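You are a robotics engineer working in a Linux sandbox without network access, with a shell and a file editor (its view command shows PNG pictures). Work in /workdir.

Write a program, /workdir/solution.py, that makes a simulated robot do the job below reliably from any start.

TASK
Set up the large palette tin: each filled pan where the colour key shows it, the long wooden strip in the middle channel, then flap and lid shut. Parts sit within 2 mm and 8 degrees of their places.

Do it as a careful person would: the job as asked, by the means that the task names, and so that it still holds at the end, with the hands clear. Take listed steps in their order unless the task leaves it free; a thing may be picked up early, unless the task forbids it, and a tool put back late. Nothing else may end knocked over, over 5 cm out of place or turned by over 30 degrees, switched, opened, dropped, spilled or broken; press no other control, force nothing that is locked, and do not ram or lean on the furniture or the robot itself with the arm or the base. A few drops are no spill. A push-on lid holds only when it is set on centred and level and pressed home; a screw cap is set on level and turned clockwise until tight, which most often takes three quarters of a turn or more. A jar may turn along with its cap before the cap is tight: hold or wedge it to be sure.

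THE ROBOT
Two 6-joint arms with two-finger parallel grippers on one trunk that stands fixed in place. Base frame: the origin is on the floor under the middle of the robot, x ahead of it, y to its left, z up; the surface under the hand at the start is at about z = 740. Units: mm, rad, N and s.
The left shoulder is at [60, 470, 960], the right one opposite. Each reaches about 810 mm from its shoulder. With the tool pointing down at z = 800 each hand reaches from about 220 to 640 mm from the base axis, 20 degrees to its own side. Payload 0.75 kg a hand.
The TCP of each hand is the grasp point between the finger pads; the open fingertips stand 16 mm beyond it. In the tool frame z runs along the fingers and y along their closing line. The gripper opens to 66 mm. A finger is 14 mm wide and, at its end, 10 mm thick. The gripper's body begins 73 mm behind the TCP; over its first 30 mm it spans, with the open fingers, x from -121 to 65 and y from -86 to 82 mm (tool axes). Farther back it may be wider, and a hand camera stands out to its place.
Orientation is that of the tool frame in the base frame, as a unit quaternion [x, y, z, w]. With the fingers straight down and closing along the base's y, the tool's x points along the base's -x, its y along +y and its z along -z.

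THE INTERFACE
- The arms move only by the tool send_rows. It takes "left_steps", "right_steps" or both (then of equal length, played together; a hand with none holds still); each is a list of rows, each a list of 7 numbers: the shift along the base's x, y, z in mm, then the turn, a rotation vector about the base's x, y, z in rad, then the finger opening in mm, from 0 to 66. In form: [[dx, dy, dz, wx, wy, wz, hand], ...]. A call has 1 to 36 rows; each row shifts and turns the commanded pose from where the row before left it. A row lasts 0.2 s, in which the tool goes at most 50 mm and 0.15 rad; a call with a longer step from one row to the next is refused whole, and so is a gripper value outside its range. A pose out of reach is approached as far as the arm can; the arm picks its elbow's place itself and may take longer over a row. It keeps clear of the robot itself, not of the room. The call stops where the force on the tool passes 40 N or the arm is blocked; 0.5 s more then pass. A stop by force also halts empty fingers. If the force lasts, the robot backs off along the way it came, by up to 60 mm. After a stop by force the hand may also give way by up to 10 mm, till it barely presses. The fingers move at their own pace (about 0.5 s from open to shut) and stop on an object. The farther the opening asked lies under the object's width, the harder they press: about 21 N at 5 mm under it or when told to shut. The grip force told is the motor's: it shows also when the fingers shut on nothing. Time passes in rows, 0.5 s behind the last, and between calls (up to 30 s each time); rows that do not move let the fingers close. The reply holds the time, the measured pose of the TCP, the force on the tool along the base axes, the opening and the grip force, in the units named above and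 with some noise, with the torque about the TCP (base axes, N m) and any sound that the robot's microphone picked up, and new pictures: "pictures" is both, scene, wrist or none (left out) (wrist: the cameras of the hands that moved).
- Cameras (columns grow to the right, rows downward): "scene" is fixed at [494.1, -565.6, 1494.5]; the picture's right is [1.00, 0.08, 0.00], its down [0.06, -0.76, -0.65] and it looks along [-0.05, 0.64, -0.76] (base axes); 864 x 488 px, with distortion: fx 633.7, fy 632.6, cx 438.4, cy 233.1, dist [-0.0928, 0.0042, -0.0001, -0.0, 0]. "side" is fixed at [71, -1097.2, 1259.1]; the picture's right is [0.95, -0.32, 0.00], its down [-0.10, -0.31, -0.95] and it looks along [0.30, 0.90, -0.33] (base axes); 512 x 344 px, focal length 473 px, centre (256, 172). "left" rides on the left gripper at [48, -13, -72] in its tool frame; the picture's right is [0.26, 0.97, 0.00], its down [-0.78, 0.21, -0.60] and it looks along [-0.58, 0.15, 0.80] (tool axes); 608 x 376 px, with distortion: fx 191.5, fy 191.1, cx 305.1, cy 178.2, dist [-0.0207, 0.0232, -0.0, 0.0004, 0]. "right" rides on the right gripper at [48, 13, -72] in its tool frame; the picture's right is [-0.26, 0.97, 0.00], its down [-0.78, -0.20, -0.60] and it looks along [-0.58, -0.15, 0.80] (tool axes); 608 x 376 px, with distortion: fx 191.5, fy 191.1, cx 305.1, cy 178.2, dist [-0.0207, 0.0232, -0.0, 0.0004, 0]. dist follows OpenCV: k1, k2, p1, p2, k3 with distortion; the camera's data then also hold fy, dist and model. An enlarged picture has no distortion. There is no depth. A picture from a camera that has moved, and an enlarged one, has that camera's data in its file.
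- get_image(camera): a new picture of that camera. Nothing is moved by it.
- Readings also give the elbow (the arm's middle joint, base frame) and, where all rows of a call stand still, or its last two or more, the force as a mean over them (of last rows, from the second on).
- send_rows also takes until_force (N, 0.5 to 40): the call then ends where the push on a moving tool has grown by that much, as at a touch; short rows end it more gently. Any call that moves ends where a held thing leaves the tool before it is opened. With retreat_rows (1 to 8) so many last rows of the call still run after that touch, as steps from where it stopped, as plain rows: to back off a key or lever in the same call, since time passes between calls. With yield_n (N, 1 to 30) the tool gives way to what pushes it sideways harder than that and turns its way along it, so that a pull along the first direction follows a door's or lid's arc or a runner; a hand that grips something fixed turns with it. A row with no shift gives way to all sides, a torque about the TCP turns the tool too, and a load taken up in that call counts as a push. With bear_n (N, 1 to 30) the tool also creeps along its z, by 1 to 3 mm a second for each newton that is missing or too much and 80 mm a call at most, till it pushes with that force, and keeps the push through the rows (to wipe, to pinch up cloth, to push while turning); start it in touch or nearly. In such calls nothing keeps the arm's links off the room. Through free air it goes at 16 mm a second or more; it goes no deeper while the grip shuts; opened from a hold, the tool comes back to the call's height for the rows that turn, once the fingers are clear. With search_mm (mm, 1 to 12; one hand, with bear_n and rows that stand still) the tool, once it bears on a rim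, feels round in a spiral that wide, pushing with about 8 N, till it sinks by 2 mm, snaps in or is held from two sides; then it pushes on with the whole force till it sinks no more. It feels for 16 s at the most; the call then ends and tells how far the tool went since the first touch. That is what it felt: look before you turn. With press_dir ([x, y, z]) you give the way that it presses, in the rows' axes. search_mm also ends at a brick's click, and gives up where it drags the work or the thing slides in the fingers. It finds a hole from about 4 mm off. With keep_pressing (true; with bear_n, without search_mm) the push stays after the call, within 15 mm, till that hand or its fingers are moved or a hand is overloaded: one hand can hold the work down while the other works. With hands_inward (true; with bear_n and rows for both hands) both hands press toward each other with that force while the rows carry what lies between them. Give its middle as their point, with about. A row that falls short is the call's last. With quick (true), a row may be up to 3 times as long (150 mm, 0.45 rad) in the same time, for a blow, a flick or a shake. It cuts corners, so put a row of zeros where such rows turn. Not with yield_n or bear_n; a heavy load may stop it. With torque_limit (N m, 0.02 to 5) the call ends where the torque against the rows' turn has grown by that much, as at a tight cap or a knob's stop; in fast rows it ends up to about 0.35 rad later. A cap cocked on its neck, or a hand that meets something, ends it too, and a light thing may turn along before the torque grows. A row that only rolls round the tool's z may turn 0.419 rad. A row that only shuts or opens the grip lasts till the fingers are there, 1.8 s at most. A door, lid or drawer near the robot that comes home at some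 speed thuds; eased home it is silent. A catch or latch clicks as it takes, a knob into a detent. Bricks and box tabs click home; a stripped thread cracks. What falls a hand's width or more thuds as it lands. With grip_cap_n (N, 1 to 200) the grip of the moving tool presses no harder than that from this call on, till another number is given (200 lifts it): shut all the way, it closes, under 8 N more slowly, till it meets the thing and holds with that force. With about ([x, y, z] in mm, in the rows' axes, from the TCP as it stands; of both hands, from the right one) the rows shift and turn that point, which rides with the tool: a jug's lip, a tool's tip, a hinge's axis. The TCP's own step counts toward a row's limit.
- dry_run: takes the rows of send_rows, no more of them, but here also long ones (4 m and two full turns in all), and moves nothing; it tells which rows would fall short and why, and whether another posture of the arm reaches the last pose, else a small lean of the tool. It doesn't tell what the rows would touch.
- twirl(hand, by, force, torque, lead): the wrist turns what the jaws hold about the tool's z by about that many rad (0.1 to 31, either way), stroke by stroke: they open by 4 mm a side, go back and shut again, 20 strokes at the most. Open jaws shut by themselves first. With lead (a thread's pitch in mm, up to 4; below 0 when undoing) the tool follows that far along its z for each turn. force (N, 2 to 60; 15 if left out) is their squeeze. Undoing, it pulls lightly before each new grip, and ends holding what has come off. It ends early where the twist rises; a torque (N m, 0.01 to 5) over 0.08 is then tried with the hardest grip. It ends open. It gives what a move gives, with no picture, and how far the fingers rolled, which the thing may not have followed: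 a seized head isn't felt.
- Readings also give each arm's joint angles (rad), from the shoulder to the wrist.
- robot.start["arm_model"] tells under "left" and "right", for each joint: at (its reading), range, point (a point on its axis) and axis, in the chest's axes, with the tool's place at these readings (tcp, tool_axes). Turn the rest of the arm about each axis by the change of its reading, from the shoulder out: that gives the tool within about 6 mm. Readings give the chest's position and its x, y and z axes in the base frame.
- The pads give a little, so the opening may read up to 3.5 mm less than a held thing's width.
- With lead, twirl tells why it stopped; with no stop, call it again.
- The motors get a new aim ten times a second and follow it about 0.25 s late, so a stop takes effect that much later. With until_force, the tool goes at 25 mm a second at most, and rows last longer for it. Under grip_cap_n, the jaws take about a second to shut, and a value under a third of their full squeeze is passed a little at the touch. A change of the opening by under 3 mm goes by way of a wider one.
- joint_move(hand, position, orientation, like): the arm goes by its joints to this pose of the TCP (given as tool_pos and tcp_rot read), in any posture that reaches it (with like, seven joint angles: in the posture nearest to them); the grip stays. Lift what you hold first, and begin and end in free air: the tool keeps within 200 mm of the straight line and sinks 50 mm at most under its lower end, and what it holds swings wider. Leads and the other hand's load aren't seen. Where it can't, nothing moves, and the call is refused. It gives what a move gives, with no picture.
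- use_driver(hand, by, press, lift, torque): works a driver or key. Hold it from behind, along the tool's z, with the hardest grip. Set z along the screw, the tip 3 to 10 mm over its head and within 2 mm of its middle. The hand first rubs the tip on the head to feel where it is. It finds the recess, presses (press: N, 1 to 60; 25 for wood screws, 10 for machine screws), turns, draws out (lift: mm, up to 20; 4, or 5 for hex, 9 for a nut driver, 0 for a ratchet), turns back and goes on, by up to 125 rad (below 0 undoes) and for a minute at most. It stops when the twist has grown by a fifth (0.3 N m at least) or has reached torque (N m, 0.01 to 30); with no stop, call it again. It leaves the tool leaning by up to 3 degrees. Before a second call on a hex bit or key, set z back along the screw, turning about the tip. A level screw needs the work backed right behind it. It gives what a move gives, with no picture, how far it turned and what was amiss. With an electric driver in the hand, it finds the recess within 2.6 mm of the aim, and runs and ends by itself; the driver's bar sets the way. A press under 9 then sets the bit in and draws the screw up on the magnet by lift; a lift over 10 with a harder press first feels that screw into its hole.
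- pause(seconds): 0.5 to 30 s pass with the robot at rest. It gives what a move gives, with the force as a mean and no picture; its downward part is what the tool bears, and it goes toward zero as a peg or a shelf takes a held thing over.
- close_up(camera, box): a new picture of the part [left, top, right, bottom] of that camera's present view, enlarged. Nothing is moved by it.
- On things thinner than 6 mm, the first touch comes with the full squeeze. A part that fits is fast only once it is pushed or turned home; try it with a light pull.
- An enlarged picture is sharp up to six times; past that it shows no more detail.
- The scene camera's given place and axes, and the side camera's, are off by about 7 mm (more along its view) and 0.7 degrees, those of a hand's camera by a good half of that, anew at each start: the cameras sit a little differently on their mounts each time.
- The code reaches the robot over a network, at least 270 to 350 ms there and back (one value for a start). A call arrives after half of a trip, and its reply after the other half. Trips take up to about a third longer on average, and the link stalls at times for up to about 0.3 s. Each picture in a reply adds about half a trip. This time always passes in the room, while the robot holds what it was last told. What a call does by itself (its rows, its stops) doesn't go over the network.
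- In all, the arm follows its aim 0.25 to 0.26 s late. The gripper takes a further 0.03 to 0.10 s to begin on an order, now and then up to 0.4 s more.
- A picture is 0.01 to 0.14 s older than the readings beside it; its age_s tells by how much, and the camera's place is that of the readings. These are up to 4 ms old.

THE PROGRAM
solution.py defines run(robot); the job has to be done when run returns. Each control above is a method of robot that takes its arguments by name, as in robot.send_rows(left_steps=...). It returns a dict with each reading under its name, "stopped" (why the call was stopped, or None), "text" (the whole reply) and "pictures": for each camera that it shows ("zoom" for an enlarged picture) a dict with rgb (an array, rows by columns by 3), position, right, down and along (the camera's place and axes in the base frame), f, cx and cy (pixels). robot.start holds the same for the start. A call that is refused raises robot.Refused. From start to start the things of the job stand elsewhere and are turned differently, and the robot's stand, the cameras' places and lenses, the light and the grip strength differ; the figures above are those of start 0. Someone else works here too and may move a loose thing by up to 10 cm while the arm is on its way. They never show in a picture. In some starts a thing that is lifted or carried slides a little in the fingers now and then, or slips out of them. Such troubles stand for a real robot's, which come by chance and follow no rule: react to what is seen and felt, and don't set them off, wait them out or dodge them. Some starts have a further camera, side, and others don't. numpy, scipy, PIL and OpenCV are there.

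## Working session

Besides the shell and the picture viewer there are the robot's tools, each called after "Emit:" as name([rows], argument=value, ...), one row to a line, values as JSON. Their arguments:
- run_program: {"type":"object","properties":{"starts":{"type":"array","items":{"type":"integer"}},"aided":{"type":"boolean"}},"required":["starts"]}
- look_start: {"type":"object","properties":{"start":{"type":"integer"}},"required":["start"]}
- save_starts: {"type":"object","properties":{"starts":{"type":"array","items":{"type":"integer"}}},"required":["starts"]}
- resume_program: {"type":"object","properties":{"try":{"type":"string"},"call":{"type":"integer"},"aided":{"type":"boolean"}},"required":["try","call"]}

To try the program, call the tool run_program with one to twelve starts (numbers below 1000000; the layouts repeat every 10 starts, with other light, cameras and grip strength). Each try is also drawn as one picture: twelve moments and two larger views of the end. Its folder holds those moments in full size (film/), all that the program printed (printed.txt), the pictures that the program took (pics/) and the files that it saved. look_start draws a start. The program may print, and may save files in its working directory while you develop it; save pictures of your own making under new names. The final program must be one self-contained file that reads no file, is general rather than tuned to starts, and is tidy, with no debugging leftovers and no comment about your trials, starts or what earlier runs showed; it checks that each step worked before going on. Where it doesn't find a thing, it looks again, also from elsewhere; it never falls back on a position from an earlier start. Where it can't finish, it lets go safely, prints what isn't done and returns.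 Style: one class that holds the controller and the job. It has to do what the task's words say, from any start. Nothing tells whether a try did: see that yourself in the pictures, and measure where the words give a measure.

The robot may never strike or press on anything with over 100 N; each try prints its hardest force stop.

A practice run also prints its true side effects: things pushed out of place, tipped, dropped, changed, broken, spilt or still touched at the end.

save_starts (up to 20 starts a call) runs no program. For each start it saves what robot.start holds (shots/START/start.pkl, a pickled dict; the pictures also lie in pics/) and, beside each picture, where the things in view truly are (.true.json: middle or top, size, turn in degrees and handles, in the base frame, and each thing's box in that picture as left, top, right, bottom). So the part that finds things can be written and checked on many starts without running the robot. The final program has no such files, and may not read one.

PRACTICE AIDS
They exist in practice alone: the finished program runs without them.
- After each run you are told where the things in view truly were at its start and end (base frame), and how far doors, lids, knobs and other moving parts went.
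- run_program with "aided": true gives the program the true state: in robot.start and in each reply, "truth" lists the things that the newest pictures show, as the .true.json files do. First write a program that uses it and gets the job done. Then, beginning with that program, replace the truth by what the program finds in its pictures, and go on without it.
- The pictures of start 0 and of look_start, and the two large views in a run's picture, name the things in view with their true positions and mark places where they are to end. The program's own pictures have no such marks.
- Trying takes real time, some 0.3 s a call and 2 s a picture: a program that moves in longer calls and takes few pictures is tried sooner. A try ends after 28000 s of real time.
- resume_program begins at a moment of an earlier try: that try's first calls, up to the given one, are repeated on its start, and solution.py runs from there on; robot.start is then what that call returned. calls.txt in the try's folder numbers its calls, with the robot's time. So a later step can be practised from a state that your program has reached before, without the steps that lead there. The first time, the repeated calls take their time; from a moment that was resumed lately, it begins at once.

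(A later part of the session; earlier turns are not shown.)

View /workdir/my/m.png

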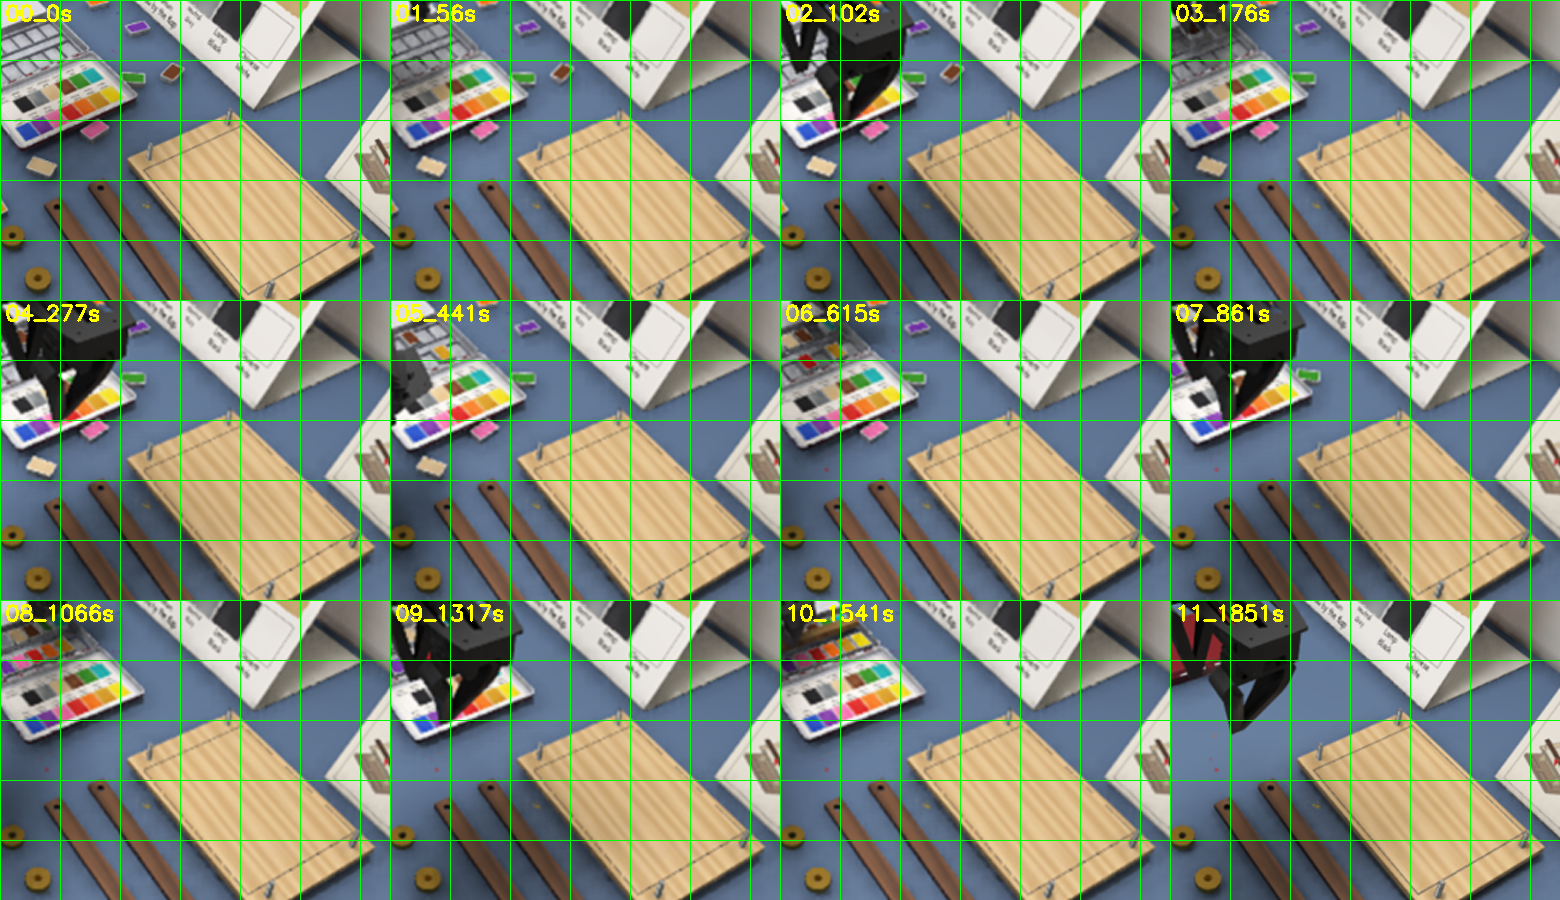

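```bash
cd /workdir && ls -lt *.py exp/*.py | head -40 | awk '{print $8,$5,$9}' | tr '\n' ';'; echo; grep -l "random\|default_rng" *.py | tr '\n' ' '; wc -l src/*
```

```text
04:49 3002 t71.py;04:48 1496 t70.py;04:21 120347 solution.py;03:51 439 t82.py;03:39 5560 exp/_res.py;03:39 750 exp/r1.py;03:08 3088 mkres.py;02:38 269 t81.py;02:36 1411 t80.py;02:08 1715 lint.py;01:53 2434 t72.py;01:48 1073 t69.py;01:45 512 t68.py;01:45 965 t66.py;01:45 806 t67.py;01:41 682 t65.py;00:59 533 t64.py;00:55 1192 t63.py;00:54 1110 t62.py;00:53 559 t61.py;00:08 906 t56.py;00:07 601 t60.py;00:07 342 t59.py;23:54 470 t58.py;23:53 896 t57.py;23:53 1606 t55.py;23:41 3638 exp/z3.py;23:24 562 t54.py;22:59 981 t53.py;22:41 516 exp/z2.py;22:14 1481 exp/z1.py;22:13 1382 t52.py;22:12 5028 exp/y7.py;21:04 801 t51.py;21:03 886 t50.py;20:59 1710 t49.py;20:58 448 t48.py;20:53 1831 t47.py;20:49 371 t46.py;20:10 349 t45.py;
t1.py t17.py t20.py t28.py t29.py t30.py t38.py t42.py t54.py t72.py    151 src/p1_geom.py
   182 src/p2_edges.py
   603 src/p3_models.py
   273 src/p4_motion.py
   381 src/p5_seeing.py
   173 src/p6_plan.py
   175 src/p7_handling.py
   198 src/p8_leaves.py
   155 src/p9_job.py
  2291 total
```

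```bash
cd /workdir && cat t72.py; echo ------; cat t54.py; echo -----; cat t38.py; echo ----; cat t42.py
```

```text
exec(open('t30.py').read().split('if __name__')[0])
def synth(k):
    g=np.random.default_rng(k); job=fake(0); x,y=g.uniform(410,452),g.uniform(-170,70)
    yaw=np.radians(g.choice([0,0,0,0,-90,-90,90,180])+g.uniform(-6,6)); job.state[24:]=x,y,yaw; t=job.tin()
    job.card_foot=x+g.uniform(195,225); X,Y=GROUND[...,0],GROUND[...,1]-y; job.bare=(X>215)&(X<job.card_foot)&(Y<220)&(Y>-215)
    boxes=moved(t,[TIN_BODY,(np.eye(4),np.array([52,-83,0]),np.array([158,83,16]))]); job.loose=[]
    while not job.loose:
        p=flat_pose(x+g.uniform(0,110),y+g.uniform(110,135)*(1 if g.random()<.8 else -1),740,np.radians(90+g.normal()*12))
        if separation([part_box(p,STRIP)],boxes)>2: job.loose.append(SimpleNamespace(pose=p,half=STRIP,place='strip'))
    boxes.append(part_box(p,STRIP)); pl=list(g.permutation(14))
    while pl:
        p=flat_pose(x+g.uniform(-195,185),y+g.uniform(-225,210),740,g.uniform(0,6.28))
        if p[0,3]>243 and p[0,3]<job.card_foot-25 and separation([part_box(p,PAN)],boxes)>2 and all(np.hypot(*(p-o.pose)[:2,3])>46 for o in job.loose[1:]):
            job.loose.append(SimpleNamespace(pose=p,half=PAN,place=int(pl.pop())))
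    return job
def solve(job):
    out=[]; flaps=0
    while job.loose and len(out)<45:
        c=job.next_move()
        if c is None:
            try: job.straddling('flap',UPRIGHT)
            except RuntimeError: out.append('NOFLAP')
            job.angle['flap']=np.radians(85); any_=False; flaps+=1
            for _ in range(12):
                covered=[t for t in job.loose if job.under_flap(t)]
                moves=((t,plan(t)) for plan in (job.relay_move,job.freeing_move) for t in covered)
                c=next((p for p in moves if p[1] is not None),None)
                if c is None: break
                do(job,*c); any_=True; out.append('F'+show(c[1]))
            job.angle['flap']=0.
            if not any_: return out,'STUCK '+str([(t.place,t.pose[:2,3].round().tolist(),apply(inverse(job.tin()),t.pose[:3,3])[:2].round().tolist()) for t in job.loose])
            continue
        t,m=c; out.append(show(m)); do(job,t,m)
    return out,'ok' if not job.loose else 'LONG'
if __name__=='__main__':
  for k in range(*map(int,sys.argv[1:4])):
    job=synth(k); t0=time.time(); out,r=solve(job)
    print(k,(job.state[24:]*(1,1,57.3)).round(),f'{time.time()-t0:.0f}s',len(out),'drags',sum('DRAG' in o for o in out),'NOFLAP'*('NOFLAP' in out),r,flush=True)
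------
exec(open('t30.py').read().split("if __name__")[0])
rng=np.random.default_rng(0)
for k in map(int,sys.argv[1:]):
    job=fake(k); things=job.loose
    for t in things[::3]+things[-1:]:
        p=t.pose; out=[]
        for tb in TUMBLES[t.half][t.half==STRIP:]:
            t.pose=p@tb; t0=time.time(); m=job.righting_move(t)
            out.append('None' if m is None else f"{m.hand[0]}{m.cost:.0f}/{m.way.lean}/{m.way.width:.0f} z{m.target[2,2]:.1f} h{m.target[2,3]-740:.0f} {time.time()-t0:.0f}s")
        t.pose=p; print(k,p[:2,3],' | '.join(out),flush=True)
-----
exec(open('off.py').read())
# leaf classification on logged see_leaf views, from a disturbed guess
import re,time
rng=np.random.default_rng(0)
for r in ('024_start14','024_start18','023_start11','023_start12','023_start10'):
    job,L=openrun(r); by={l['n']:l for l in L}; txt=open(f'runs/{r}/dev.txt').read()
    for m in list(re.finditer(r'#(\d+)\]   see_leaf (\w+) (\d+)(?:\n.*shot.*\n.*TRUE \w+ (\S+))?',txt))[-5:]:
        n,name=int(m[1]),m[2]; l=by[n]; v=getview(job,l,3,own=True)
        if name=='lid' and r=='024_start18': continue
        job.angle[name]=UPRIGHT; job.angle['flap']=SHUT if name=='lid' else job.angle['flap']; sp=(4,4,1,.005,.005,.04)
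        t0=time.time(); f=job.fit_tin(v,job.tin(),sp,28,.155); t1=time.time()
        g=job.fit_tin(v,job.tin()@flat_pose(*rng.uniform(-70,70,2),0,rng.uniform(-.2,.2)),sp,130,.35); t2=time.time()
        out=f"{r[-2:]} #{n} {name} old {m[3]} | fit {f.share:.2f} {f.count} {difference(f.pose,job.tin())[[0,1,5]]} {t1-t0:.1f}s search {g.share:.2f} {np.abs(g.pose-f.pose)[:2,3].max():.1f} {t2-t1:.1f}s"
        seen=f.pose; e=LEAF_EDGES[name,0.]
        out+=f" open {share_met(v,seen,e[abs(e[:,0,0])>60]):.2f} shut {share_met(v,seen,LEAF_EDGES['flap',SHUT]):.2f} tray {share_met(v,seen,job.tray_edges()):.2f} -> {np.degrees(job.leaf_angle(v,seen,name)):.0f}"
        print(out)
        if n==303: ims=[overlay(v,f.pose,job.tin_edges()(apply(inverse(f.pose),v.camera[:3,3])),1.2)]
        if n==358: ims+=[overlay(v,f.pose,job.tin_edges()(apply(inverse(f.pose),v.camera[:3,3])),1.2)]
tile(ims,2)
----
exec(open('off.py').read())
rng=np.random.default_rng(1)
for r in sys.argv[1:]:
    job,L=openrun(r); F=[]; G=[]
    for i,l in enumerate(L[::2]):
        if len(l['state'])==24 or any(l['angle'].values()): continue
        size=np.linalg.norm(l['points'][1]-l['points'][0])
        if size<100 or (l['held'] and size<110): continue
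        v=getview(job,l,own=True); heldcover(job,v,l); sp=(4,4,1.2,.006,.006,.04)
        f=job.fit_tin(v,job.tin(),sp,28,.155)
        if f.count<60: continue
        a=rng.uniform(0,6.3); g=job.fit_tin(v,f.pose@flat_pose(*rng.uniform(45,90)*rz(a)[:2,0],0,0),sp,28,.155)
        if g.count>=60 and np.abs(g.pose-f.pose)[:2,3].max()>2: F.append((round(float(g.share),2),int(g.count),l['n']))
        g=job.fit_tin(v,f.pose@flat_pose(*rng.uniform(-20,20,2),0,rng.uniform(-.1,.1)),sp,28,.155)
        if np.abs(g.pose-f.pose)[:2,3].max()>2: G.append((round(float(g.share),2),int(g.count),round(float(f.share),2),int(f.count),l['n'],difference(g.pose,f.pose)[:2].round().tolist()))
    print(r,'far',sorted(F)[::-1][:7],'\n near wrong',G)
```

```bash
cd /workdir && cat src/p6_plan.py src/p7_handling.py
```

```text
    # ---- Planning ---------------------------------------------------------------------------------

    def seat(self, place):
        """The pose of a part in its place."""
        return self.tin() @ SEATS[place]

    def strain(self, hand, t, gap, boxes, margin):
        """How awkward it is for a hand to come down to a pose from above; infinite if it can't."""
        q = self.motors_for(hand, t)
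        if not (in_range(q) and self.reachable(hand, shifted(t, (0, 0, CROSSING - t[2, 3])))
                and self.room_clear(t, gap, LOW_BODY)
                and all(self.things_clear(shifted(t, (0, 0, z)), gap, boxes, margin) for z in (0, 14, 30))):
            return np.inf
        return awkwardness(q) + 3 * (not self.room_clear(t, gap))

    def release_height(self, load, at, boxes):
        """How near to its seat a part can be brought before the fingers would meet the tin or what is in it."""
        t = at @ inverse(load.hold)
        return next((z for z in np.arange(0.6, 14, 0.6)
                     if self.things_clear(shifted(t, (0, 0, z)), load.width + 5, boxes, 0.8)), 14.0)

    def picks(self, thing, at, final, boxes):
        """The ways in which either hand can lift a part from a pose, the plainest first."""
        if separation([room_over(at, thing.half, 8)], boxes) < -1.5:
            return
        for way, hand, source in product(grips(thing.half, final), HANDS, both_ways(at)):
            name = (thing.place, hand, way.width, way.lean)
            if self.attempts[name] >= 3:
                continue
            for gap, margin, extra in ((way.width + 12, 2, 0), (way.width + 6, 0.8, 1.5)):
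                cost = self.strain(hand, source @ inverse(way.hold), gap, boxes, margin)
                if cost < np.inf:
                    yield SimpleNamespace(hand=hand, way=way, source=source, gap=gap, name=name,
                                          cost=way.cost + cost + extra + self.attempts[name])
                    break

    def best_move(self, picks, target, boxes, seating):
        """The plainest of these picks that can put the part down at the target, or None."""
        best, (opening, margin) = None, (5, 0.5) if seating else (12, 4)
        for pick in picks:
            if best is not None and pick.way.cost + 0.1 * seating > best.cost:
                break
            for end in both_ways(target):
                t = end @ inverse(pick.way.hold)
                if not self.reachable(pick.hand, t):
                    continue
                drop = self.release_height(pick.way, end, boxes) if seating else 0
                cost = pick.cost + drop / 6 + self.strain(pick.hand, shifted(t, (0, 0, drop)),
                                                          pick.way.width + opening, boxes, margin)
                tin_in_view = abs(apply(inverse(self.tin()) @ t, (35, 0, 0))[1]) < 83
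                cost += 1.2 * (seating and not tin_in_view)
                if cost < (np.inf if best is None else best.cost):
                    best = SimpleNamespace(**{**vars(pick), "cost": cost}, target=end, seating=seating,
                                           action=self.transfer)
        return best

    def seating_move(self, thing, at=None):
        """How a part can go straight into its place, from where it lies or from a pose, with the flap open."""
        angle, self.angle["flap"] = self.angle["flap"], 0.0
        boxes = self.obstacles(without=thing)
        self.angle["flap"] = angle
        picks = self.picks(thing, thing.pose if at is None else at, True, boxes)
        return self.best_move(picks, self.seat(thing.place), boxes, True)

    def room_round(self, points):
        """How far the bare table reaches round these points."""
        room = GROUND_CELL * cv2.distanceTransform(self.bare.astype(np.uint8), cv2.DIST_L2, 3)
        return sample(room, (np.atleast_2d(points)[None, :, :2] - GROUND[0, 0, :2]) / GROUND_CELL)[0]

    def free_spots(self, thing):
        """Poses on the bare table, clear of the open tin and the other parts, that a part may be left at."""
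        tin, points = self.tin(), GROUND[::4, ::4].reshape(-1, 3)
        boxes = [part_box(other.pose, other.half) for other in self.loose if other is not thing]
        boxes.append((tin, np.array([-150, -90, 0]), np.array([160, 90, PART_HEIGHT])))
        room = self.room_round(points)
        reach = np.max([np.linalg.norm(points - shoulder, axis=1) for shoulder in self.shoulder.values()], axis=0)
        detour = np.linalg.norm(points - tin[:3, 3], axis=1) + np.linalg.norm(points - thing.pose[:3, 3], axis=1)
        for index in np.argsort(reach + 0.3 * detour - 2 * np.minimum(room, 36)):
            for yaw in np.radians((0, 90, 45, 135, 22, 68, 112, 158)) if room[index] > 20 else ():
                t = flat_pose(*points[index], yaw_of(tin) + yaw)
                if (separation([part_box(t, thing.half)], boxes) > 14
                        and self.room_round(apply(t, RIMS[thing.half])).min() > 11):
                    yield t

    def relay_move(self, thing):
        """How a part can be moved to a spot from where it can go into its place, or else nearer to one."""
        boxes = self.obstacles(without=thing)
        picks, moves = list(islice(self.picks(thing, thing.pose, False, boxes), 30)), []
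        for index, spot in enumerate(islice(self.free_spots(thing), 500) if picks else ()):
            move = self.best_move(picks, spot, boxes, False)
            if move is not None:
                onward = self.seating_move(thing, spot)
                move.cost += 20 + index / 100 if onward is None else onward.cost
                moves.append(move)
                if sum(move.cost < 20 for move in moves) >= 8 or len(moves) > 40:
                    break
        return min(moves, key=lambda move: move.cost, default=None)

    def touch(self, point, shift, turn, boxes):
        """The plainest way to set shut fingertips on a point and to shift and turn it, or None.

        They keep their hold on it only while they lean by less than half a right angle.
        """
        best, motion = None, pose(rz(turn), point + shift) @ pose(position=-point)
        for lean, heading, hand in product((0, 0.12, -0.12, 0.25, -0.25, 0.4, 0.55, 0.68, 0.73), range(16), HANDS):
            if best is not None and 4 * lean ** 2 > best.cost:
                break
            axes, name = tool_axes(yaw_of(self.tin()) + heading * np.pi / 8, lean), (hand, heading, lean)
            first = pose(axes, point - axes @ (FINGERTIP + (np.sign(lean) * PAD_HALF_WIDTH, 0, 0)))
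            cost = 4 * lean ** 2 + 0.2 * self.attempts[name] + self.strain(hand, first, 0, boxes, 0.5)
            if cost < (np.inf if best is None else best.cost) and self.strain(hand, motion @ first, 0, boxes, -4) < 9:
                best = SimpleNamespace(hand=hand, first=first, last=motion @ first, cost=cost, name=name,
                                       action=self.drag)
        return best

    def dragging(self, thing, shift, turn=0.0):
        """How a part can be drawn along under the fingertips: by its middle, or by an end if that is hard to reach."""
        boxes, highest = self.obstacles(without=thing), corners(part_box(thing.pose, thing.half))[:, 2].max()
        points = apply(thing.pose, [(share * thing.half[0], 0, PART_HEIGHT) for share in (0, 0.5, -0.5)])
        points[:, 2] = (points[:, 2] + highest) / 2
        moves = [self.touch(points[0], shift, turn, boxes)]
        if on_table(thing.pose) and (moves[0] is None or moves[0].cost > 4):
            moves += [self.touch(point, shift, turn, boxes) for point in points[1:]]
        return min(filter(None, moves), key=lambda move: move.cost, default=None)

    def homing_move(self, thing, within=8):
        """How a part that lies in the tin this near to its place can be drawn off the ribs into it."""
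        off = self.off_seat(thing)
        if not self.in_tin(thing.pose) or np.hypot(*off[:2, 3]) > within:
            return None
        way = self.tin()[:3, :3] @ np.r_[off[:2, 2] * thing.half - off[:2, 3], 0]
        return self.dragging(thing, unit(way) * min(np.linalg.norm(way) + 4, 24), -1.3 * yaw_of(off))

    def freeing_move(self, thing):
        """How a part that no hand can pick up can be drawn to where one can."""
        if not on_table(thing.pose):
            return self.homing_move(thing, np.inf)
        boxes, options = self.obstacles(without=thing), []
        if next(self.picks(thing, thing.pose, False, boxes), None) is not None:
            return None
        least = min(3, separation([part_box(thing.pose, thing.half)], boxes))
        for length, angle in product((30, 45, 65, 90), np.arange(16) * np.pi / 8):
            way = rz(angle)[:, 0]
            swept = [part_box(shifted(thing.pose, u * length * way), thing.half) for u in np.linspace(0.2, 1, 5)]
            if separation(swept, boxes) >= least and self.room_round(swept[-1][0][:3, 3] + 10 * way)[0] > 8:
                costs = [pick.cost for pick in islice(self.picks(thing, swept[-1][0], False, boxes), 4)]
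                options += [(min(costs) + length / 30, length * way)] if costs else []
        moves = (self.dragging(thing, shift) for _, shift in sorted(options, key=lambda option: option[0]))
        return next(filter(None, moves), None)

    def righting_move(self, thing):
        """How a tumbled part can be tilted so far that it falls a quarter turn toward upright as it is let go.

        If it can't from where it lies, it is brought within easier reach.
        """
        tumble = max(TUMBLES[thing.half], key=lambda t: t[2, :3] @ thing.pose[2, :3])
        *half, middle = np.abs(tumble[:3, :3]).round() @ (*thing.half, PART_HEIGHT / 2)
        top = shifted(thing.pose @ inverse(tumble), (0, 0, 2 * middle - PART_HEIGHT))
        boxes, spots = self.obstacles(without=thing), list(islice(self.free_spots(thing), 0, 160, 3))
        picks = list(self.picks(SimpleNamespace(half=tuple(half), place=thing.place), top, False, boxes))
        turn = np.array([1.35, 0, 0]) if tumble[2, 2] < -0.5 else 0.85 * np.cross(tumble[:3, 2], UP)
        for share, drop in ((1, 0), (0.88, 22), (0, 0))[::1 + (thing.half == PAN)]:
            tilted, moves = shifted(lying(thing.half, rot(share * turn) @ tumble[:3, :3]), drop * UP), []
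            for pick, spot in product(picks, chain(*map(both_ways, spots))):
                way = SimpleNamespace(**{**vars(pick.way), "hold": pick.way.hold @ inverse(pick.source) @ thing.pose})
                cost = pick.cost + self.strain(pick.hand, spot @ tilted @ inverse(way.hold), way.width + 12, boxes, 4)
                if cost < np.inf:
                    moves.append(SimpleNamespace(**{**vars(pick), "way": way, "source": thing.pose, "cost": cost},
                                                 target=spot @ tilted, seating=False, action=self.transfer))
            if moves:
                return min(moves, key=lambda move: move.cost)
        return None

    # ---- Picking up and putting down --------------------------------------------------------------

    def lower(self, hand, end, height, tolerance):
        """Lower the fingertips to a pose from a hover this high over it. Returns whether the arm went freely."""
        return (self.settle(hand, shifted(end, (0, 0, height)), FINGERTIP, (tolerance, 2.0))
                and self.sink(hand, FINGERTIP, self.too_high(hand, end)))

    def reach_down(self, hand, end, height, tolerance):
        """Lower the fingertips all the way to a pose. Returns whether nothing held them up."""
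        free = self.lower(hand, end, height, tolerance)
        if free and 1 < self.too_high(hand, end) < 4:
            free = self.sink(hand, FINGERTIP, self.too_high(hand, end))
        return free and self.too_high(hand, end) < 1.8

    def too_high(self, hand, end):
        return (apply(self.tool(hand), FINGERTIP) - apply(end, FINGERTIP))[2]

    def rise(self, hand, gap=None):
        """Go straight up, slowly at first; once the fingers are clear they may open to a gap."""
        t = self.tool(hand)
        heights = np.r_[3, 7, 12, np.linspace(18, over(t)[2, 3] - t[2, 3], 3)]
        gaps = [self.gap[hand]] * 4 + [gap or self.gap[hand]] * 2
        return self.follow(hand, [self.motors_for(hand, shifted(t, (0, 0, z))) for z in heights], 2, gaps)

    def refit(self, hand, thing, at):
        """The pose of a part that should lie near a pose, from a close picture; None if it isn't there."""
        view = self.view_of(hand, square(shifted(at, (0, 0, 6)), thing.half[0] + 14, thing.half[1] + 14))
        tilt, boxes = 0.004 if on_table(at) else 0.02, self.obstacles(without=thing)
        fit = best_fit((fit_part([view], thing, shifted(at, (x, y, 0)), (6, 6, 0.1, tilt, tilt, 0.15),
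                                 (4, 2.5, 1.2), boxes) for x, y in product((0, -4, 4), repeat=2)), at)
        fit = fit_part([view], thing, fit.pose, (2, 2, 0.3, tilt, tilt, 0.05), (1.2, 0.6, 0.6), boxes)
        return fit.pose if fit.count >= 30 and resembles(view, fit, thing) else None

    def holding(self, hand):
        return abs(self.reading[hand + "_finger_gap"] - (self.held[hand].width - 1.5)) < 3.5

    def pick(self, thing, move):
        """Lift a part. Returns whether the hand holds it."""
        hand, hold = move.hand, move.way.hold
        self.gap[hand] = move.gap
        source = self.refit(hand, thing, move.source) if self.travel(hand, over(move.source @ inverse(hold))) else None
        if source is None:
            return False
        thing.pose, t = source, source @ inverse(hold)
        if self.strain(hand, t, move.gap, self.obstacles(without=thing), -1.5) == np.inf:
            return False
        if not self.reach_down(hand, t, 13, (move.gap - move.way.width) / 7):
            self.rise(hand)
            return False
        thing.hold, thing.width = inverse(self.tool(hand)) @ source, move.way.width
        thing.hold[1, 3] = hold[1, 3]
        self.set_gap(hand, move.way.width - 7)
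        self.held[hand] = thing
        self.forget(thing)
        return self.rise(hand) and self.holding(hand)

    def forget(self, thing):
        self.loose = [other for other in self.loose if other is not thing]
        self.seated.pop(thing.place, None)

    def check_hold(self, hand):
        """Measure how the hand holds its part."""
        thing, tool = self.held[hand], self.tool(hand)
        top = tool @ thing.hold @ pose(position=(0, 0, PART_HEIGHT))
        view = self.view_of(hand, square(top, thing.half[0] + 8, thing.half[1] + 8), margin=0)
        fit = (fit_held_pan if thing.half == PAN else fit_held_strip)(view, tool, thing)
        if fit.share > 0.55:
            thing.hold = inverse(tool) @ fit.pose

    def tin_near(self, hand, place):
        """The tin's pose, from a close picture round a place in it; None if it doesn't show there."""
        thing = self.held[hand]
        view = self.view_of(hand, square(shifted(self.seat(place), (0, 0, 12)), 65, 55 + 0.6 * thing.half[1]))
        cover(view, corners(part_box(self.tool(hand) @ thing.hold, thing.half)), 1.5)
        return self.see_tin(view)

    def let_go(self, hand, opening):
        """Open the fingers by so much more than the part's width, and go up."""
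        thing, self.held[hand] = self.held[hand], None
        thing.pose = self.tool(hand) @ thing.hold
        self.set_gap(hand, thing.width + opening)
        self.rise(hand, 50)

    def put_down(self, hand, spot):
        """Leave the held part on the table, if it can be brought there."""
        thing = self.held[hand]
        if self.travel(hand, over(spot @ inverse(thing.hold))) and self.holding(hand):
            self.check_hold(hand)
            if self.lower(hand, shifted(spot, (0, 0, 1)) @ inverse(thing.hold), 8, 3) and self.holding(hand):
                self.let_go(hand, 10)

    def put_aside(self, hand):
        """Leave the held part wherever there is room, or note where it has left the hand."""
        thing, boxes = self.held[hand], self.obstacles()
        spots = (end for spot in self.free_spots(thing) for end in both_ways(spot)
                 if self.strain(hand, end @ inverse(thing.hold), thing.width + 10, boxes, 3) < 4)
        for spot in chain(islice(spots, 0, 60, 15), [thing.pose]) if self.holding(hand) else ():
            self.put_down(hand, spot)
            if self.held[hand] is None or not self.holding(hand):
                break
        if self.held[hand] is not None:
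            self.let_go(hand, 10)

    def put_in(self, hand, local):
        """Let the held part down at a pose in the tin's frame, once pictures show that it hovers right over it."""
        def aim(height):
            return shifted(tin @ local, (0, 0, height)) @ inverse(thing.hold)

        def miss():
            return np.abs(apply(self.tool(hand) @ thing.hold, ends) - apply(tin @ local, ends))[:, :2].max()

        def drop():
            return self.release_height(thing, local, self.tin_boxes() + [TIN_RIBS]) + SPARE

        thing, tin, blind = self.held[hand], self.tin(), False
        ends, tolerance = [(0, s * thing.half[1], 0) for s in (-1, 1)], 1.2 if thing.half == PAN else 0.7
        for attempt in range(9):
            close, hover = attempt > 0 and miss() < 7, max(14, drop() + 3)
            if not self.reachable(hand, aim(hover)):
                return
            there = (self.settle(hand, aim(hover), apply(thing.hold, ends), (0.7 * tolerance, 2.0)) if close
                     else self.travel(hand, aim(hover + 10)))
            if not (there and self.holding(hand)):
                return
            seen = self.tin_near(hand, thing.place)
            if seen is None and not blind:
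                close, point = False, self.seat(thing.place)[:3, 3]
                blind = self.look_from(hand, point, 150, yaw_of(self.tool(hand) @ pose(ry(np.pi))), 0.3)
                seen = self.tin_near(hand, thing.place)
                if seen is None:
                    self.find_tin(hand)
                    seen, blind = self.tin(), False
            tin = tin if seen is None else seen
            self.check_hold(hand)
            if close and miss() < tolerance * (0.9 + attempt / 10):
                height = drop()
                if self.sink(hand, thing.hold[:3, 3], max(0, self.too_high(hand, aim(height)))) and self.holding(hand):
                    self.let_go(hand, 5 if height > 5 else 8)
                return

    def transfer(self, thing, move):
        """Pick a part up and put it where the move says, or else aside."""
        local = inverse(self.tin()) @ move.target
        if self.pick(thing, move):
            if move.seating:
                self.put_in(move.hand, local)
            else:
                self.put_down(move.hand, move.target)
        if self.held[move.hand] is not None:
            self.put_aside(move.hand)

    def press(self, touch, depth=PRESS):
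        """Press shut fingertips down and draw them along, as a touch says. A stretched arm is sent deeper."""
        hand = touch.hand
        depth *= max(1.0, np.hypot(*(touch.first[:3, 3] - self.shoulder[hand])[:2]) / 500) ** 2
        first, last = shifted(touch.first, -depth * UP), shifted(touch.last, -depth * UP)
        self.gap[hand] = 0
        if self.travel(hand, over(touch.first)):
            if self.lower(hand, first, depth + 6, 2):
                step = max(1.5, np.linalg.norm((last - first)[:3, 3]) / 12)
                self.follow(hand, [self.motors_for(hand, t) for t in self.line(hand, first, last, step)], 2)
            self.rise(hand, 50)

    def drag(self, thing, move):
        """Draw a part along under the fingertips."""
        if on_table(thing.pose):
            self.gap[move.hand] = 0
            seen = self.refit(move.hand, thing, thing.pose) if self.travel(move.hand, over(move.first)) else None
            if seen is None:
                return
            shift, thing.pose = (seen - thing.pose)[:3, 3], seen
            move.first, move.last = shifted(move.first, shift), shifted(move.last, shift)
        self.press(move)
        thing.pose = move.last @ inverse(move.first) @ thing.pose
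```

```bash
cd /workdir && nproc && cat t30.py && grep -n "def grips" -A32 src/p3_models.py && grep -n "def awkwardness" -B2 -A12 src/*.py | cut -d- -f3- && grep -n "def in_range" -A8 src/*.py | cut -d- -f3-; grep -n "LOW_BODY\b.*=\|^RANGE\|^LIMITS\|^CROSSING\|^PRESS" src/*.py
```

```text
2
exec(open('off.py').read())
import time
def fake(k,turn=0):
    job,L=openrun('runs/015_start0'); T=truth(k); job.state=np.zeros(27)
    tin=[t for t in T if t['name']=='large palette tin'][0]; job.state[24:]=*tin['centre'][:2],np.radians(tin['yaw']+90)
    job.card_foot={3:660,8:634}.get(k,626); job.loose=[]
    for t in T:
        if 'pan' in t['name'] or 'strip' in t['name']:
            job.loose.append(SimpleNamespace(pose=flat_pose(*t['centre'][:2],740,np.radians(t['yaw']+90)),half=PAN if 'pan' in t['name'] else STRIP,place='strip'))
    x,y=GROUND[...,0],GROUND[...,1]-tin['centre'][1]; job.bare=(x>215)&(x<job.card_foot)&(y<220)&(y>-215)
    job.key={i:0 for i in range(14)}
    return job
def show(m):
    if m is None: return 'None'
    if not hasattr(m,'way'): return f"DRAG {m.hand[0]} c{m.cost:.1f} {(m.last-m.first)[:2,3].round()}"
    return f"{m.hand[0]}{m.cost:.1f}/{m.way.lean}/{m.way.width:.0f}"+('' if m.seating else f'->{m.target[:2,3].round().astype(int)}')
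def do(job,t,m):
    job.attempts.update((t.place,m.name))
    if not hasattr(m,'way'): t.pose=m.last@inverse(m.first)@t.pose; t.pose=flat_pose(*t.pose[:2,3],740,yaw_of(t.pose))
    elif m.seating: job.forget(t); job.seated[t.place]=t
    else: t.pose=m.target
if __name__=='__main__':
  for k in map(int,sys.argv[1:]):
    job=fake(k); rng=np.random.default_rng(k); pl=list(rng.permutation(14)); t00=time.time(); out=[]
    for t in job.loose:
        if t.half==PAN: t.place=int(pl.pop())
    job.key={t.place:0 for t in job.loose if t.half==PAN}
    while job.loose:
        c=job.next_move()
        if c is None:
            job.angle['flap']=UPRIGHT; any_=False
            for _ in range(12):
                covered=[t for t in job.loose if job.under_flap(t)]
                moves=((t,plan(t)) for plan in (job.relay_move,job.freeing_move) for t in covered)
                c=next((p for p in moves if p[1] is not None),None)
                if c is None: break
                do(job,*c); any_=True; out.append('FLAP '+show(c[1]))
            job.angle['flap']=0.
            if not any_: out.append('STUCK '+str([t.pose[:2,3].tolist() for t in job.loose])); break
            continue
        t,m=c; out.append(('S ' if t.half==STRIP else '')+show(m)); do(job,t,m)
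        if len(out)>40: break
    print(k,f'{time.time()-t00:.0f}s',len(out),' '.join(out),flush=True)
580:def grips(half, final):
581-    """Ways to hold a part, the plainest first: to seat it in the tin, or else just to move it.
582-
583-    The strip is held so far forward that the hand's camera sees its end.
584-    """
585-    leans = (0, -7, 7, -14, 14, -20, 20, 26) + (() if final else (32, 38, 43))
586-    shares, best = (0, 0.25, -0.25, 0.5, -0.5), 0.0
587-    if half == STRIP:
588-        shares, best = (0.4, 0.55, 0.7) + (() if final else (0.2, 0, -0.3)), 0.4
589-    ways = [SimpleNamespace(hold=grip(turn, np.radians(lean), SHALLOW if final else DEEP, share * length), half=half,
590-                            width=2 * width, lean=lean, cost=(lean / 25) ** 2 + 6 * (share - best) ** 2)
591-            for turn, length, width in ((0, *half), (np.pi / 2, *half[::-1])) if 2 * width < OPEN
592-            for lean in leans for share in shares]
593-    return sorted(ways, key=lambda way: way.cost)
594-
595-
596-def over(t):
597-    """The pose above this one at which the tool hovers."""
598-    return shifted(t, (0, 0, max(HOVER - t[2, 3], 20)))
599-
600-
601-def on_table(t):
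602-    """Whether a part at this pose lies flat on the table."""
603-    return t[2, 3] < TABLE + 2 and t[2, 2] > 0.995


src/p1_geom.py:141:def awkwardness(q):
    """How near an arm is to being stretched, or its joints to their limits."""
    return 20 * max(0, q[1] - 1.15) + 3 * max(0, 1.0 - q[2]) + max(0, 0.6 - q[4]) + max(0, abs(q[5]) - 2.5)


def tool_axes(heading, lean):
    """Tool pointing down with its camera facing the heading, the fingertips leaning that way too."""
    return rz(heading) @ ry(np.pi - lean)


PARKED = {"left": pose(tool_axes(0, 0), (310, 350, 990)), "right": pose(tool_axes(0, 0), (310, -350, 990))}
src/p1_geom.py:137:def in_range(q):
    return bool(np.all(q >= JOINT_MIN) and np.all(q <= JOINT_MAX))


def awkwardness(q):
    """How near an arm is to being stretched, or its joints to their limits."""
    return 20 * max(0, q[1] - 1.15) + 3 * max(0, 1.0 - q[2]) + max(0, 0.6 - q[4]) + max(0, abs(q[5]) - 2.5)


src/p1_geom.py:32:BODY_HEIGHT, LOW_BODY = 42.0, 20.0
src/p1_geom.py:36:PRESS = 4.0
```

```bash
cd /workdir && cat src/p4_motion.py
```

```text
def camera_pose(picture):
    """The camera's pose as the readings give it."""
    u, _, v = np.linalg.svd(np.array([picture["right"], picture["down"], picture["along"]], float).T)
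    return pose(u @ v, picture["position"])


class PaletteJob:
    """Fills the palette tin and shuts it. Poses are true ones: readings corrected by the calibration."""

    def __init__(self, robot):
        self.robot = robot
        self.reading = robot.start
        chest = np.array(robot.start["chest position"], float)
        self.shoulder = {hand: chest + robot.start["arm_model"][hand]["point"][1] for hand in HANDS}
        self.aim = {hand: self.read_pose(hand) for hand in HANDS}
        self.gap = {hand: OPEN for hand in HANDS}
        # How far each joint's command leads it while it moves backward and forward.
        self.lag = {hand: np.array([JOINT_SAG - JOINT_BAND, JOINT_SAG + JOINT_BAND]) for hand in HANDS}
        self.lens = {hand: robot.start["pictures"][hand] for hand in HANDS}
        self.nominal_mount = {hand: inverse(self.aim[hand]) @ camera_pose(self.lens[hand]) for hand in HANDS}
        # Calibration: joint offsets and camera mount of each arm, then x, y and yaw of each stand of the tin.
        self.state = np.zeros(24)
        self.doubt = np.diag(np.r_[ARM_DOUBT, ARM_DOUBT] ** 2)
        self.sightings = []
        self.card_foot = NEAREST_CARD
        self.angle = {name: 0.0 for name in LEAVES}
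        self.key = {}
        self.ground = np.full(GROUND.shape, np.nan)
        self.bare = np.zeros(GROUND.shape[:2], bool)
        self.loose = []
        self.seated = {}
        self.held = {hand: None for hand in HANDS}
        self.attempts = Counter()
        self.clicked = False

    # ---- Where things are -------------------------------------------------------------------------

    def read_pose(self, hand):
        return pose(Rotation.from_quat(self.reading[hand + "_tcp_rot"]).as_matrix(), self.reading[hand + "_tool_pos"])

    def motors(self, hand):
        return joints_for(self.shoulder[hand], self.read_pose(hand))

    @staticmethod
    def part(hand):
        """Where an arm's numbers lie in the calibration."""
        return np.arange(12) + 12 * HANDS.index(hand)

    def tool(self, hand, motors=None, state=None):
        state = self.state if state is None else state
        motors = self.motors(hand) if motors is None else motors
        return forward(self.shoulder[hand], motors + state[self.part(hand)[:6]])

    def motors_for(self, hand, t):
        return joints_for(self.shoulder[hand], t) - self.state[self.part(hand)[:6]]

    def mount(self, hand, state=None):
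        numbers = (self.state if state is None else state)[self.part(hand)[6:]]
        return self.nominal_mount[hand] @ pose(rot(numbers[3:]), numbers[:3])

    def camera(self, hand, motors=None, state=None):
        return self.tool(hand, motors, state) @ self.mount(hand, state)

    @property
    def stands(self):
        """In how many places the tin has been seen to stand."""
        return (len(self.state) - 24) // 3

    def tin(self, state=None, stand=-1):
        x, y, yaw = (self.state if state is None else state)[24:].reshape(-1, 3)[stand]
        return flat_pose(x, y, TABLE, yaw)

    def leaf_box(self, name, angle=None):
        """A leaf's box in the tin's frame."""
        leaf = LEAVES[name]
        return swing(name, self.angle[name] if angle is None else angle), np.array(leaf.low), np.array(leaf.high)

    def tin_boxes(self):
        """The tin's walls, its leaves and the parts seated in it, in its frame."""
        lid = [(swing("lid", self.angle["lid"]), low, high) for _, low, high in LID_TRAY]
        seated = [part_box(SEATS[place], thing.half) for place, thing in self.seated.items()]
        return TIN_WALLS + [self.leaf_box("flap")] + lid + seated

    def obstacles(self, without=None):
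        boxes = moved(self.tin(), self.tin_boxes() + [TIN_RIBS]) if self.stands else []
        return boxes + [part_box(thing.pose, thing.half) for thing in self.loose if thing is not without]

    def in_tin(self, t, margin=0):
        """Whether a pose lies over the tin's tray or its open lid."""
        x, y, _ = apply(inverse(self.tin()), t[:3, 3])
        return abs(y) < 83 + margin and -52 - margin < x < 158 + margin

    def nearest(self, point):
        """The hand that is best placed to reach a point."""
        return min(HANDS, key=lambda hand: np.linalg.norm(point - self.shoulder[hand]) + 40 * self.parked(hand))

    def parked(self, hand):
        return np.linalg.norm(self.tool(hand)[:3, 3] - PARKED[hand][:3, 3]) < 40

    def bearing(self, hand, point):
        """The heading from a hand's shoulder to a point."""
        return np.arctan2(*(point - self.shoulder[hand])[1::-1])

    # ---- What the arms can do ---------------------------------------------------------------------

    def reachable(self, hand, t):
        return in_range(self.motors_for(hand, t))

    def room_clear(self, t, gap, lowest=BODY_HEIGHT):
        """Whether a hand at this pose keeps off the table, the robot's deck and the standing colour key."""
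        body = apply(t, BODY)
        x, _, z = np.vstack([body, apply(t, finger_points(gap, (0, 60)).reshape(-1, 3))]).T
        return (body[:, 2].min() > TABLE + lowest
                and not np.any((x < DECK[0]) & (z < DECK[1]))
                and np.all(x < self.card_foot + CARD_LEAN * (z - TABLE) - 8))

    @staticmethod
    def things_clear(t, gap, boxes, margin, load=None):
        """Whether the hand, and the part that it holds, keep a margin from these boxes."""
        moving = finger_boxes(t, gap) + ([part_box(t @ load.hold, load.half)] if load else [])
        return not boxes or (separation(moving, boxes) >= margin and body_clear(t, boxes, margin))

    def line(self, hand, start, end, step=28.0):
        """Poses from start to end: the wrist goes straight, and the TCP's height changes evenly."""
        shoulder = self.shoulder[hand]
        a, b = joints_for(shoulder, start), joints_for(shoulder, end)
        wrists = [t[:3, 3] - HAND * t[:3, 2] for t in (start, end)]

        def at(u):
            t = forward(shoulder, a + u * (b - a))
            t[:3, 3] = (1 - u) * wrists[0] + u * wrists[1] + HAND * t[:3, 2]
            t[2, 3] = (1 - u) * start[2, 3] + u * end[2, 3]
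            return t

        probes = [at(u) for u in np.linspace(0, 1, 7)]
        steps = np.array([difference(q, p) for p, q in zip(probes, probes[1:])])
        count = 6 * max(np.linalg.norm(steps[:, :3], axis=1).max() / step,
                        np.linalg.norm(steps[:, 3:], axis=1).max() / 0.135)
        count = max(1, int(np.ceil(count)))
        return [at(u) for u in np.arange(1, count + 1) / count]

    def route(self, hand, end):
        """Poses that take the hand up, across and down to a pose; None if no way is found."""
        start, load, boxes = self.tool(hand), self.held[hand], self.obstacles()
        gap = max(self.gap[hand], self.reading[hand + "_finger_gap"])
        if np.abs(difference(end, start) * (1, 1, 0, 80, 80, 80)).max() < 8:
            return self.line(hand, start, end, 12) if self.reachable(hand, end) else None

        def raised(t, z):
            return shifted(t, (0, 0, max(0.0, z - t[2, 3])))

        def drawn_in(t, amount):
            toward = unit((np.array([330.0, self.shoulder[hand][1] * 0.4, t[2, 3]]) - t[:3, 3]) + 1e-6)
            return shifted(t, amount * toward)

        for height, inward in ((0, 0), (12, 0), (6, 40), (12, 90), (45, 0), (45, 90), (90, 0), (90, 90), (140, 150)):
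            a, b = raised(start, CROSSING + height), raised(end, CROSSING + height)
            stops = [a, drawn_in(a, inward), drawn_in(b, inward), b] if inward else [a, b]
            across = [t for p, q in zip(stops, stops[1:]) for t in self.line(hand, p, q, 20)]
            if all(self.reachable(hand, t) for t in across + [end]) and all(
                    self.room_clear(t, gap) and self.things_clear(t, gap, boxes, 18, load) for t in across[:-1]):
                stops = [start] + stops + [end]
                return [t for p, q in zip(stops, stops[1:]) if np.abs(difference(q, p)).max() > 1e-3
                        for t in self.line(hand, p, q, 28 if np.hypot(*(q - p)[:2, 3]) > 1 else 14)]
        return None

    # ---- Moving -----------------------------------------------------------------------------------

    def anchor(self, hand, t):
        """Set the commanded pose outright, so that later rows start from a known pose."""
        self.reading = self.robot.joint_move(hand=hand, position=t[:3, 3].tolist(),
                                             orientation=Rotation.from_matrix(t[:3, :3]).as_quat().tolist())
        self.aim[hand] = t

    def command(self, hand, aims, gaps=(), **options):
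        """Play these commanded joint angles (and gaps), a row each. Returns whether the call ran to its end."""
        rows = []
        for index, aim in enumerate(aims):
            self.gap[hand] = gaps[index] if index < len(gaps) else self.gap[hand]
            t = forward(self.shoulder[hand], aim)
            step = difference(t, self.aim[hand])
            count = int(max(np.linalg.norm(step[:3]) / 49, np.linalg.norm(step[3:]) / 0.148)) + 1
            rows += [[*(step / count), float(self.gap[hand])]] * count
            self.aim[hand] = t
        for first in range(0, len(rows), 36):
            self.reading = self.robot.send_rows(**{hand + "_steps": rows[first:first + 36]}, **options)
            self.clicked = self.clicked or "click" in self.reading["text"]
            if self.reading["stopped"] or "out of reach" in self.reading["text"]:
                self.aim[hand] = self.read_pose(hand)
                self.reading = self.robot.send_rows(**{hand + "_steps": [[0, 0, 12, 0, 0, 0, self.gap[hand]]] * 3})
                self.anchor(hand, self.read_pose(hand))
                return False
        return True

    def commanded(self, hand):
        return joints_for(self.shoulder[hand], self.aim[hand])

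    def follow(self, hand, path, rest=1, gaps=()):
        """Take the joints along a path, each commanded ahead by its friction and sag."""
        previous = self.motors(hand)
        lead = self.commanded(hand) - previous
        backward, ahead = self.lag[hand]
        aims, way = [], np.zeros(6)
        for q in path:
            moving = np.abs(q - previous) > 5e-4
            way = np.where(moving, q - previous, way)
            wanted = np.where(moving, np.where(q > previous, ahead, backward), lead)
            if not aims and np.abs(wanted - lead).max() > 0.012:
                aims.append(previous + lead + 0.75 * (wanted - lead))
            lead, previous = wanted, q
            aims.append(q + lead)
        done = self.command(hand, aims + aims[-1:] * rest, [self.gap[hand]] * (len(aims) - len(path)) + list(gaps))
        if done and len(path) > 2:
            lead, last = self.commanded(hand) - self.motors(hand), path[-1] - path[-3]
            for side, sign in enumerate((-1, 1)):
                clear = (sign * last > 0.008) & (np.abs(lead - self.lag[hand][side]) < 0.02)
                self.lag[hand][side] += 0.2 * clear * (lead - self.lag[hand][side])
        return done

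    def go(self, hand, end, step=28.0, rest=1):
        """Move straight to a pose."""
        return self.follow(hand, [self.motors_for(hand, t) for t in self.line(hand, self.tool(hand), end, step)], rest)

    def travel(self, hand, end):
        """Move to a pose round what is in the way."""
        other = HANDS[1 - HANDS.index(hand)]
        if not self.parked(other):
            self.park(other)
        path = self.route(hand, end)
        return path is not None and self.follow(hand, [self.motors_for(hand, t) for t in path], rest=2)

    def park(self, hand):
        path = self.route(hand, PARKED[hand])
        if path is None or not self.follow(hand, [self.motors_for(hand, t) for t in path]):
            raise RuntimeError(f"the {hand} hand found no clear way back")

    def set_gap(self, hand, gap, **options):
        self.gap[hand] = gap
        self.command(hand, [self.commanded(hand)] * 2, **options)
        return self.reading[hand + "_finger_gap"]

    def settle(self, hand, target, points, tolerance, tries=14):
        """Bring points of the tool to where the target pose has them, within (level, height) tolerances.

        The joints stick and slip, so the same short approach from above is repeated until one ends well.
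        """
        goal = self.motors_for(hand, target)
        downward = goal - self.motors_for(hand, shifted(target, (0, 0, 5)))
        run = RUN_UP * np.r_[1, 1, 1, np.where(downward[3:] < 0, -1, 1)]
        backward, ahead = self.lag[hand]
        coming, going = np.where(run > 0, ahead, backward), np.where(run > 0, backward, ahead)
        for attempt in range(tries):
            start = goal - run + going
            if not self.command(hand, [start, start] + [goal - u * run + coming for u in (0.7, 0.42, 0.18, 0, 0, 0)]):
                return False
            miss = np.atleast_2d(apply(self.tool(hand), points) - apply(target, points))
            ease = 1 + max(0, attempt - 5) / 6
            if np.all(np.c_[np.hypot(*miss.T[:2]), np.abs(miss[:, 2])] < ease * np.array(tolerance)):
                return True
            coming = coming + (goal - self.motors(hand)) / (attempt + 1.6)
        return False

    def sink(self, hand, point, depth):
        """After settle, lower a point of the tool a short way, moving as few joints as can be."""
        t, origins, axes = arm_frames(self.shoulder[hand], self.motors(hand) + self.state[self.part(hand)[:6]])
        used = [1, 3, 4, 5]
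        jacobian = np.c_[np.cross(axes, apply(t, point) - origins), 25 * axes][used].T
        change = np.zeros(6)
        change[used] = np.linalg.lstsq(jacobian, (0, 0, -depth, 0, 0, 0), rcond=None)[0]
        start, count = self.commanded(hand), max(2, round(depth / 2.5))
        return self.command(hand, [start + change * min(1, k / count) for k in range(1, count + 3)])
```

```bash
cd /workdir && sed 's/g.choice(\[0,0,0,0,-90,-90,90,180\])/g.choice([0,0,0,0,0,0,-90,90])/' t72.py > t83.py && (OMP_NUM_THREADS=1 OPENBLAS_NUM_THREADS=1 timeout 560 python3 t83.py 1000 1200 2 > mc_a.txt 2>&1 & OMP_NUM_THREADS=1 OPENBLAS_NUM_THREADS=1 timeout 560 python3 t83.py 1001 1200 2 > mc_b.txt 2>&1; wait); cat mc_a.txt mc_b.txt | wc -l; cat mc_a.txt mc_b.txt | grep -v " ok$" | cut -c1-220; sed -n 1,60p src/p1_geom.py
```

```text
33
from collections import Counter
from functools import cache, partial
from itertools import chain, islice, product
from types import SimpleNamespace

import cv2
import numpy as np
from scipy.optimize import linear_sum_assignment
from scipy.spatial.transform import Rotation

HANDS = ("left", "right")
UP = np.array([0.0, 0.0, 1.0])

# Arm: elbow seen from the shoulder at zero angles, forearm, wrist to TCP (mm).
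UPPER_ARM, FOREARM, HAND = (59.55, 300.0), 300.0, 199.8
JOINT_MIN = np.array([-3.0, -1.75, 0.55, -2.9, 0.25, -2.95])
JOINT_MAX = np.array([3.0, 1.195, 2.9, 2.9, 2.1, 2.95])
# The joints' sag under gravity, half their dead bands, and the run-up that frees them from sticking (rad).
JOINT_SAG = np.array([0, -24, -9, 0, -1, 0]) * 1e-3
JOINT_BAND = np.array([5.5, 15.5, 5, 2.5, 2, 4]) * 1e-3
RUN_UP = np.array([12, 22, 18, 20, 24, 20]) * 1e-3
# Doubt in an arm's joint zeros (rad) and in its camera's place (mm) and turn (rad) before calibration.
ARM_DOUBT = np.array([0.04, 0.008, 0.012, 0.05, 0.05, 0.05, 5, 5, 8, 0.008, 0.008, 0.008])
OPEN = 66.0

# The room: table height, the corner (x, z) of the robot's deck, and the standing colour key, which leans back.
TABLE, DECK = 740.0, (186.0, 850.0)
NEAREST_CARD, CARD_LEAN = 600.0, 0.55
# The TCP's heights for hovering over a part and for crossing the table.
HOVER, CROSSING = TABLE + 46, TABLE + 72
# The usual and the least height of the gripper's body over the table.
BODY_HEIGHT, LOW_BODY = 42.0, 20.0
# How far down a part's sides the pads reach when it is to go into the tin, and when it is just moved.
SHALLOW, DEEP = 5.3, 7.5
# How far past a part's top the fingertips are sent, so that the arm's give presses on it with a few newtons.
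PRESS = 4.0
# The height that the fingers keep in reserve as they let a part go in the tin, lest they drag it along.
SPARE = 2.4


def rot(vector):
    """Rotation matrix of a rotation vector."""
    return cv2.Rodrigues(np.asarray(vector, float))[0]


def rotvec(matrix):
    """Rotation vector of a rotation matrix."""
    m = matrix[:3, :3]
    v = 0.5 * np.array([m[2, 1] - m[1, 2], m[0, 2] - m[2, 0], m[1, 0] - m[0, 1]])
    sine, cosine = np.linalg.norm(v), 0.5 * (np.trace(m) - 1)
    if cosine < -0.99:
        return cv2.Rodrigues(np.ascontiguousarray(m))[0].ravel()
    return v if sine < 1e-9 else v * np.arctan2(sine, cosine) / sine


def ry(a):
    c, s = np.cos(a), np.sin(a)
    return np.array([[c, 0, s], [0, 1, 0], [-s, 0, c]])
```

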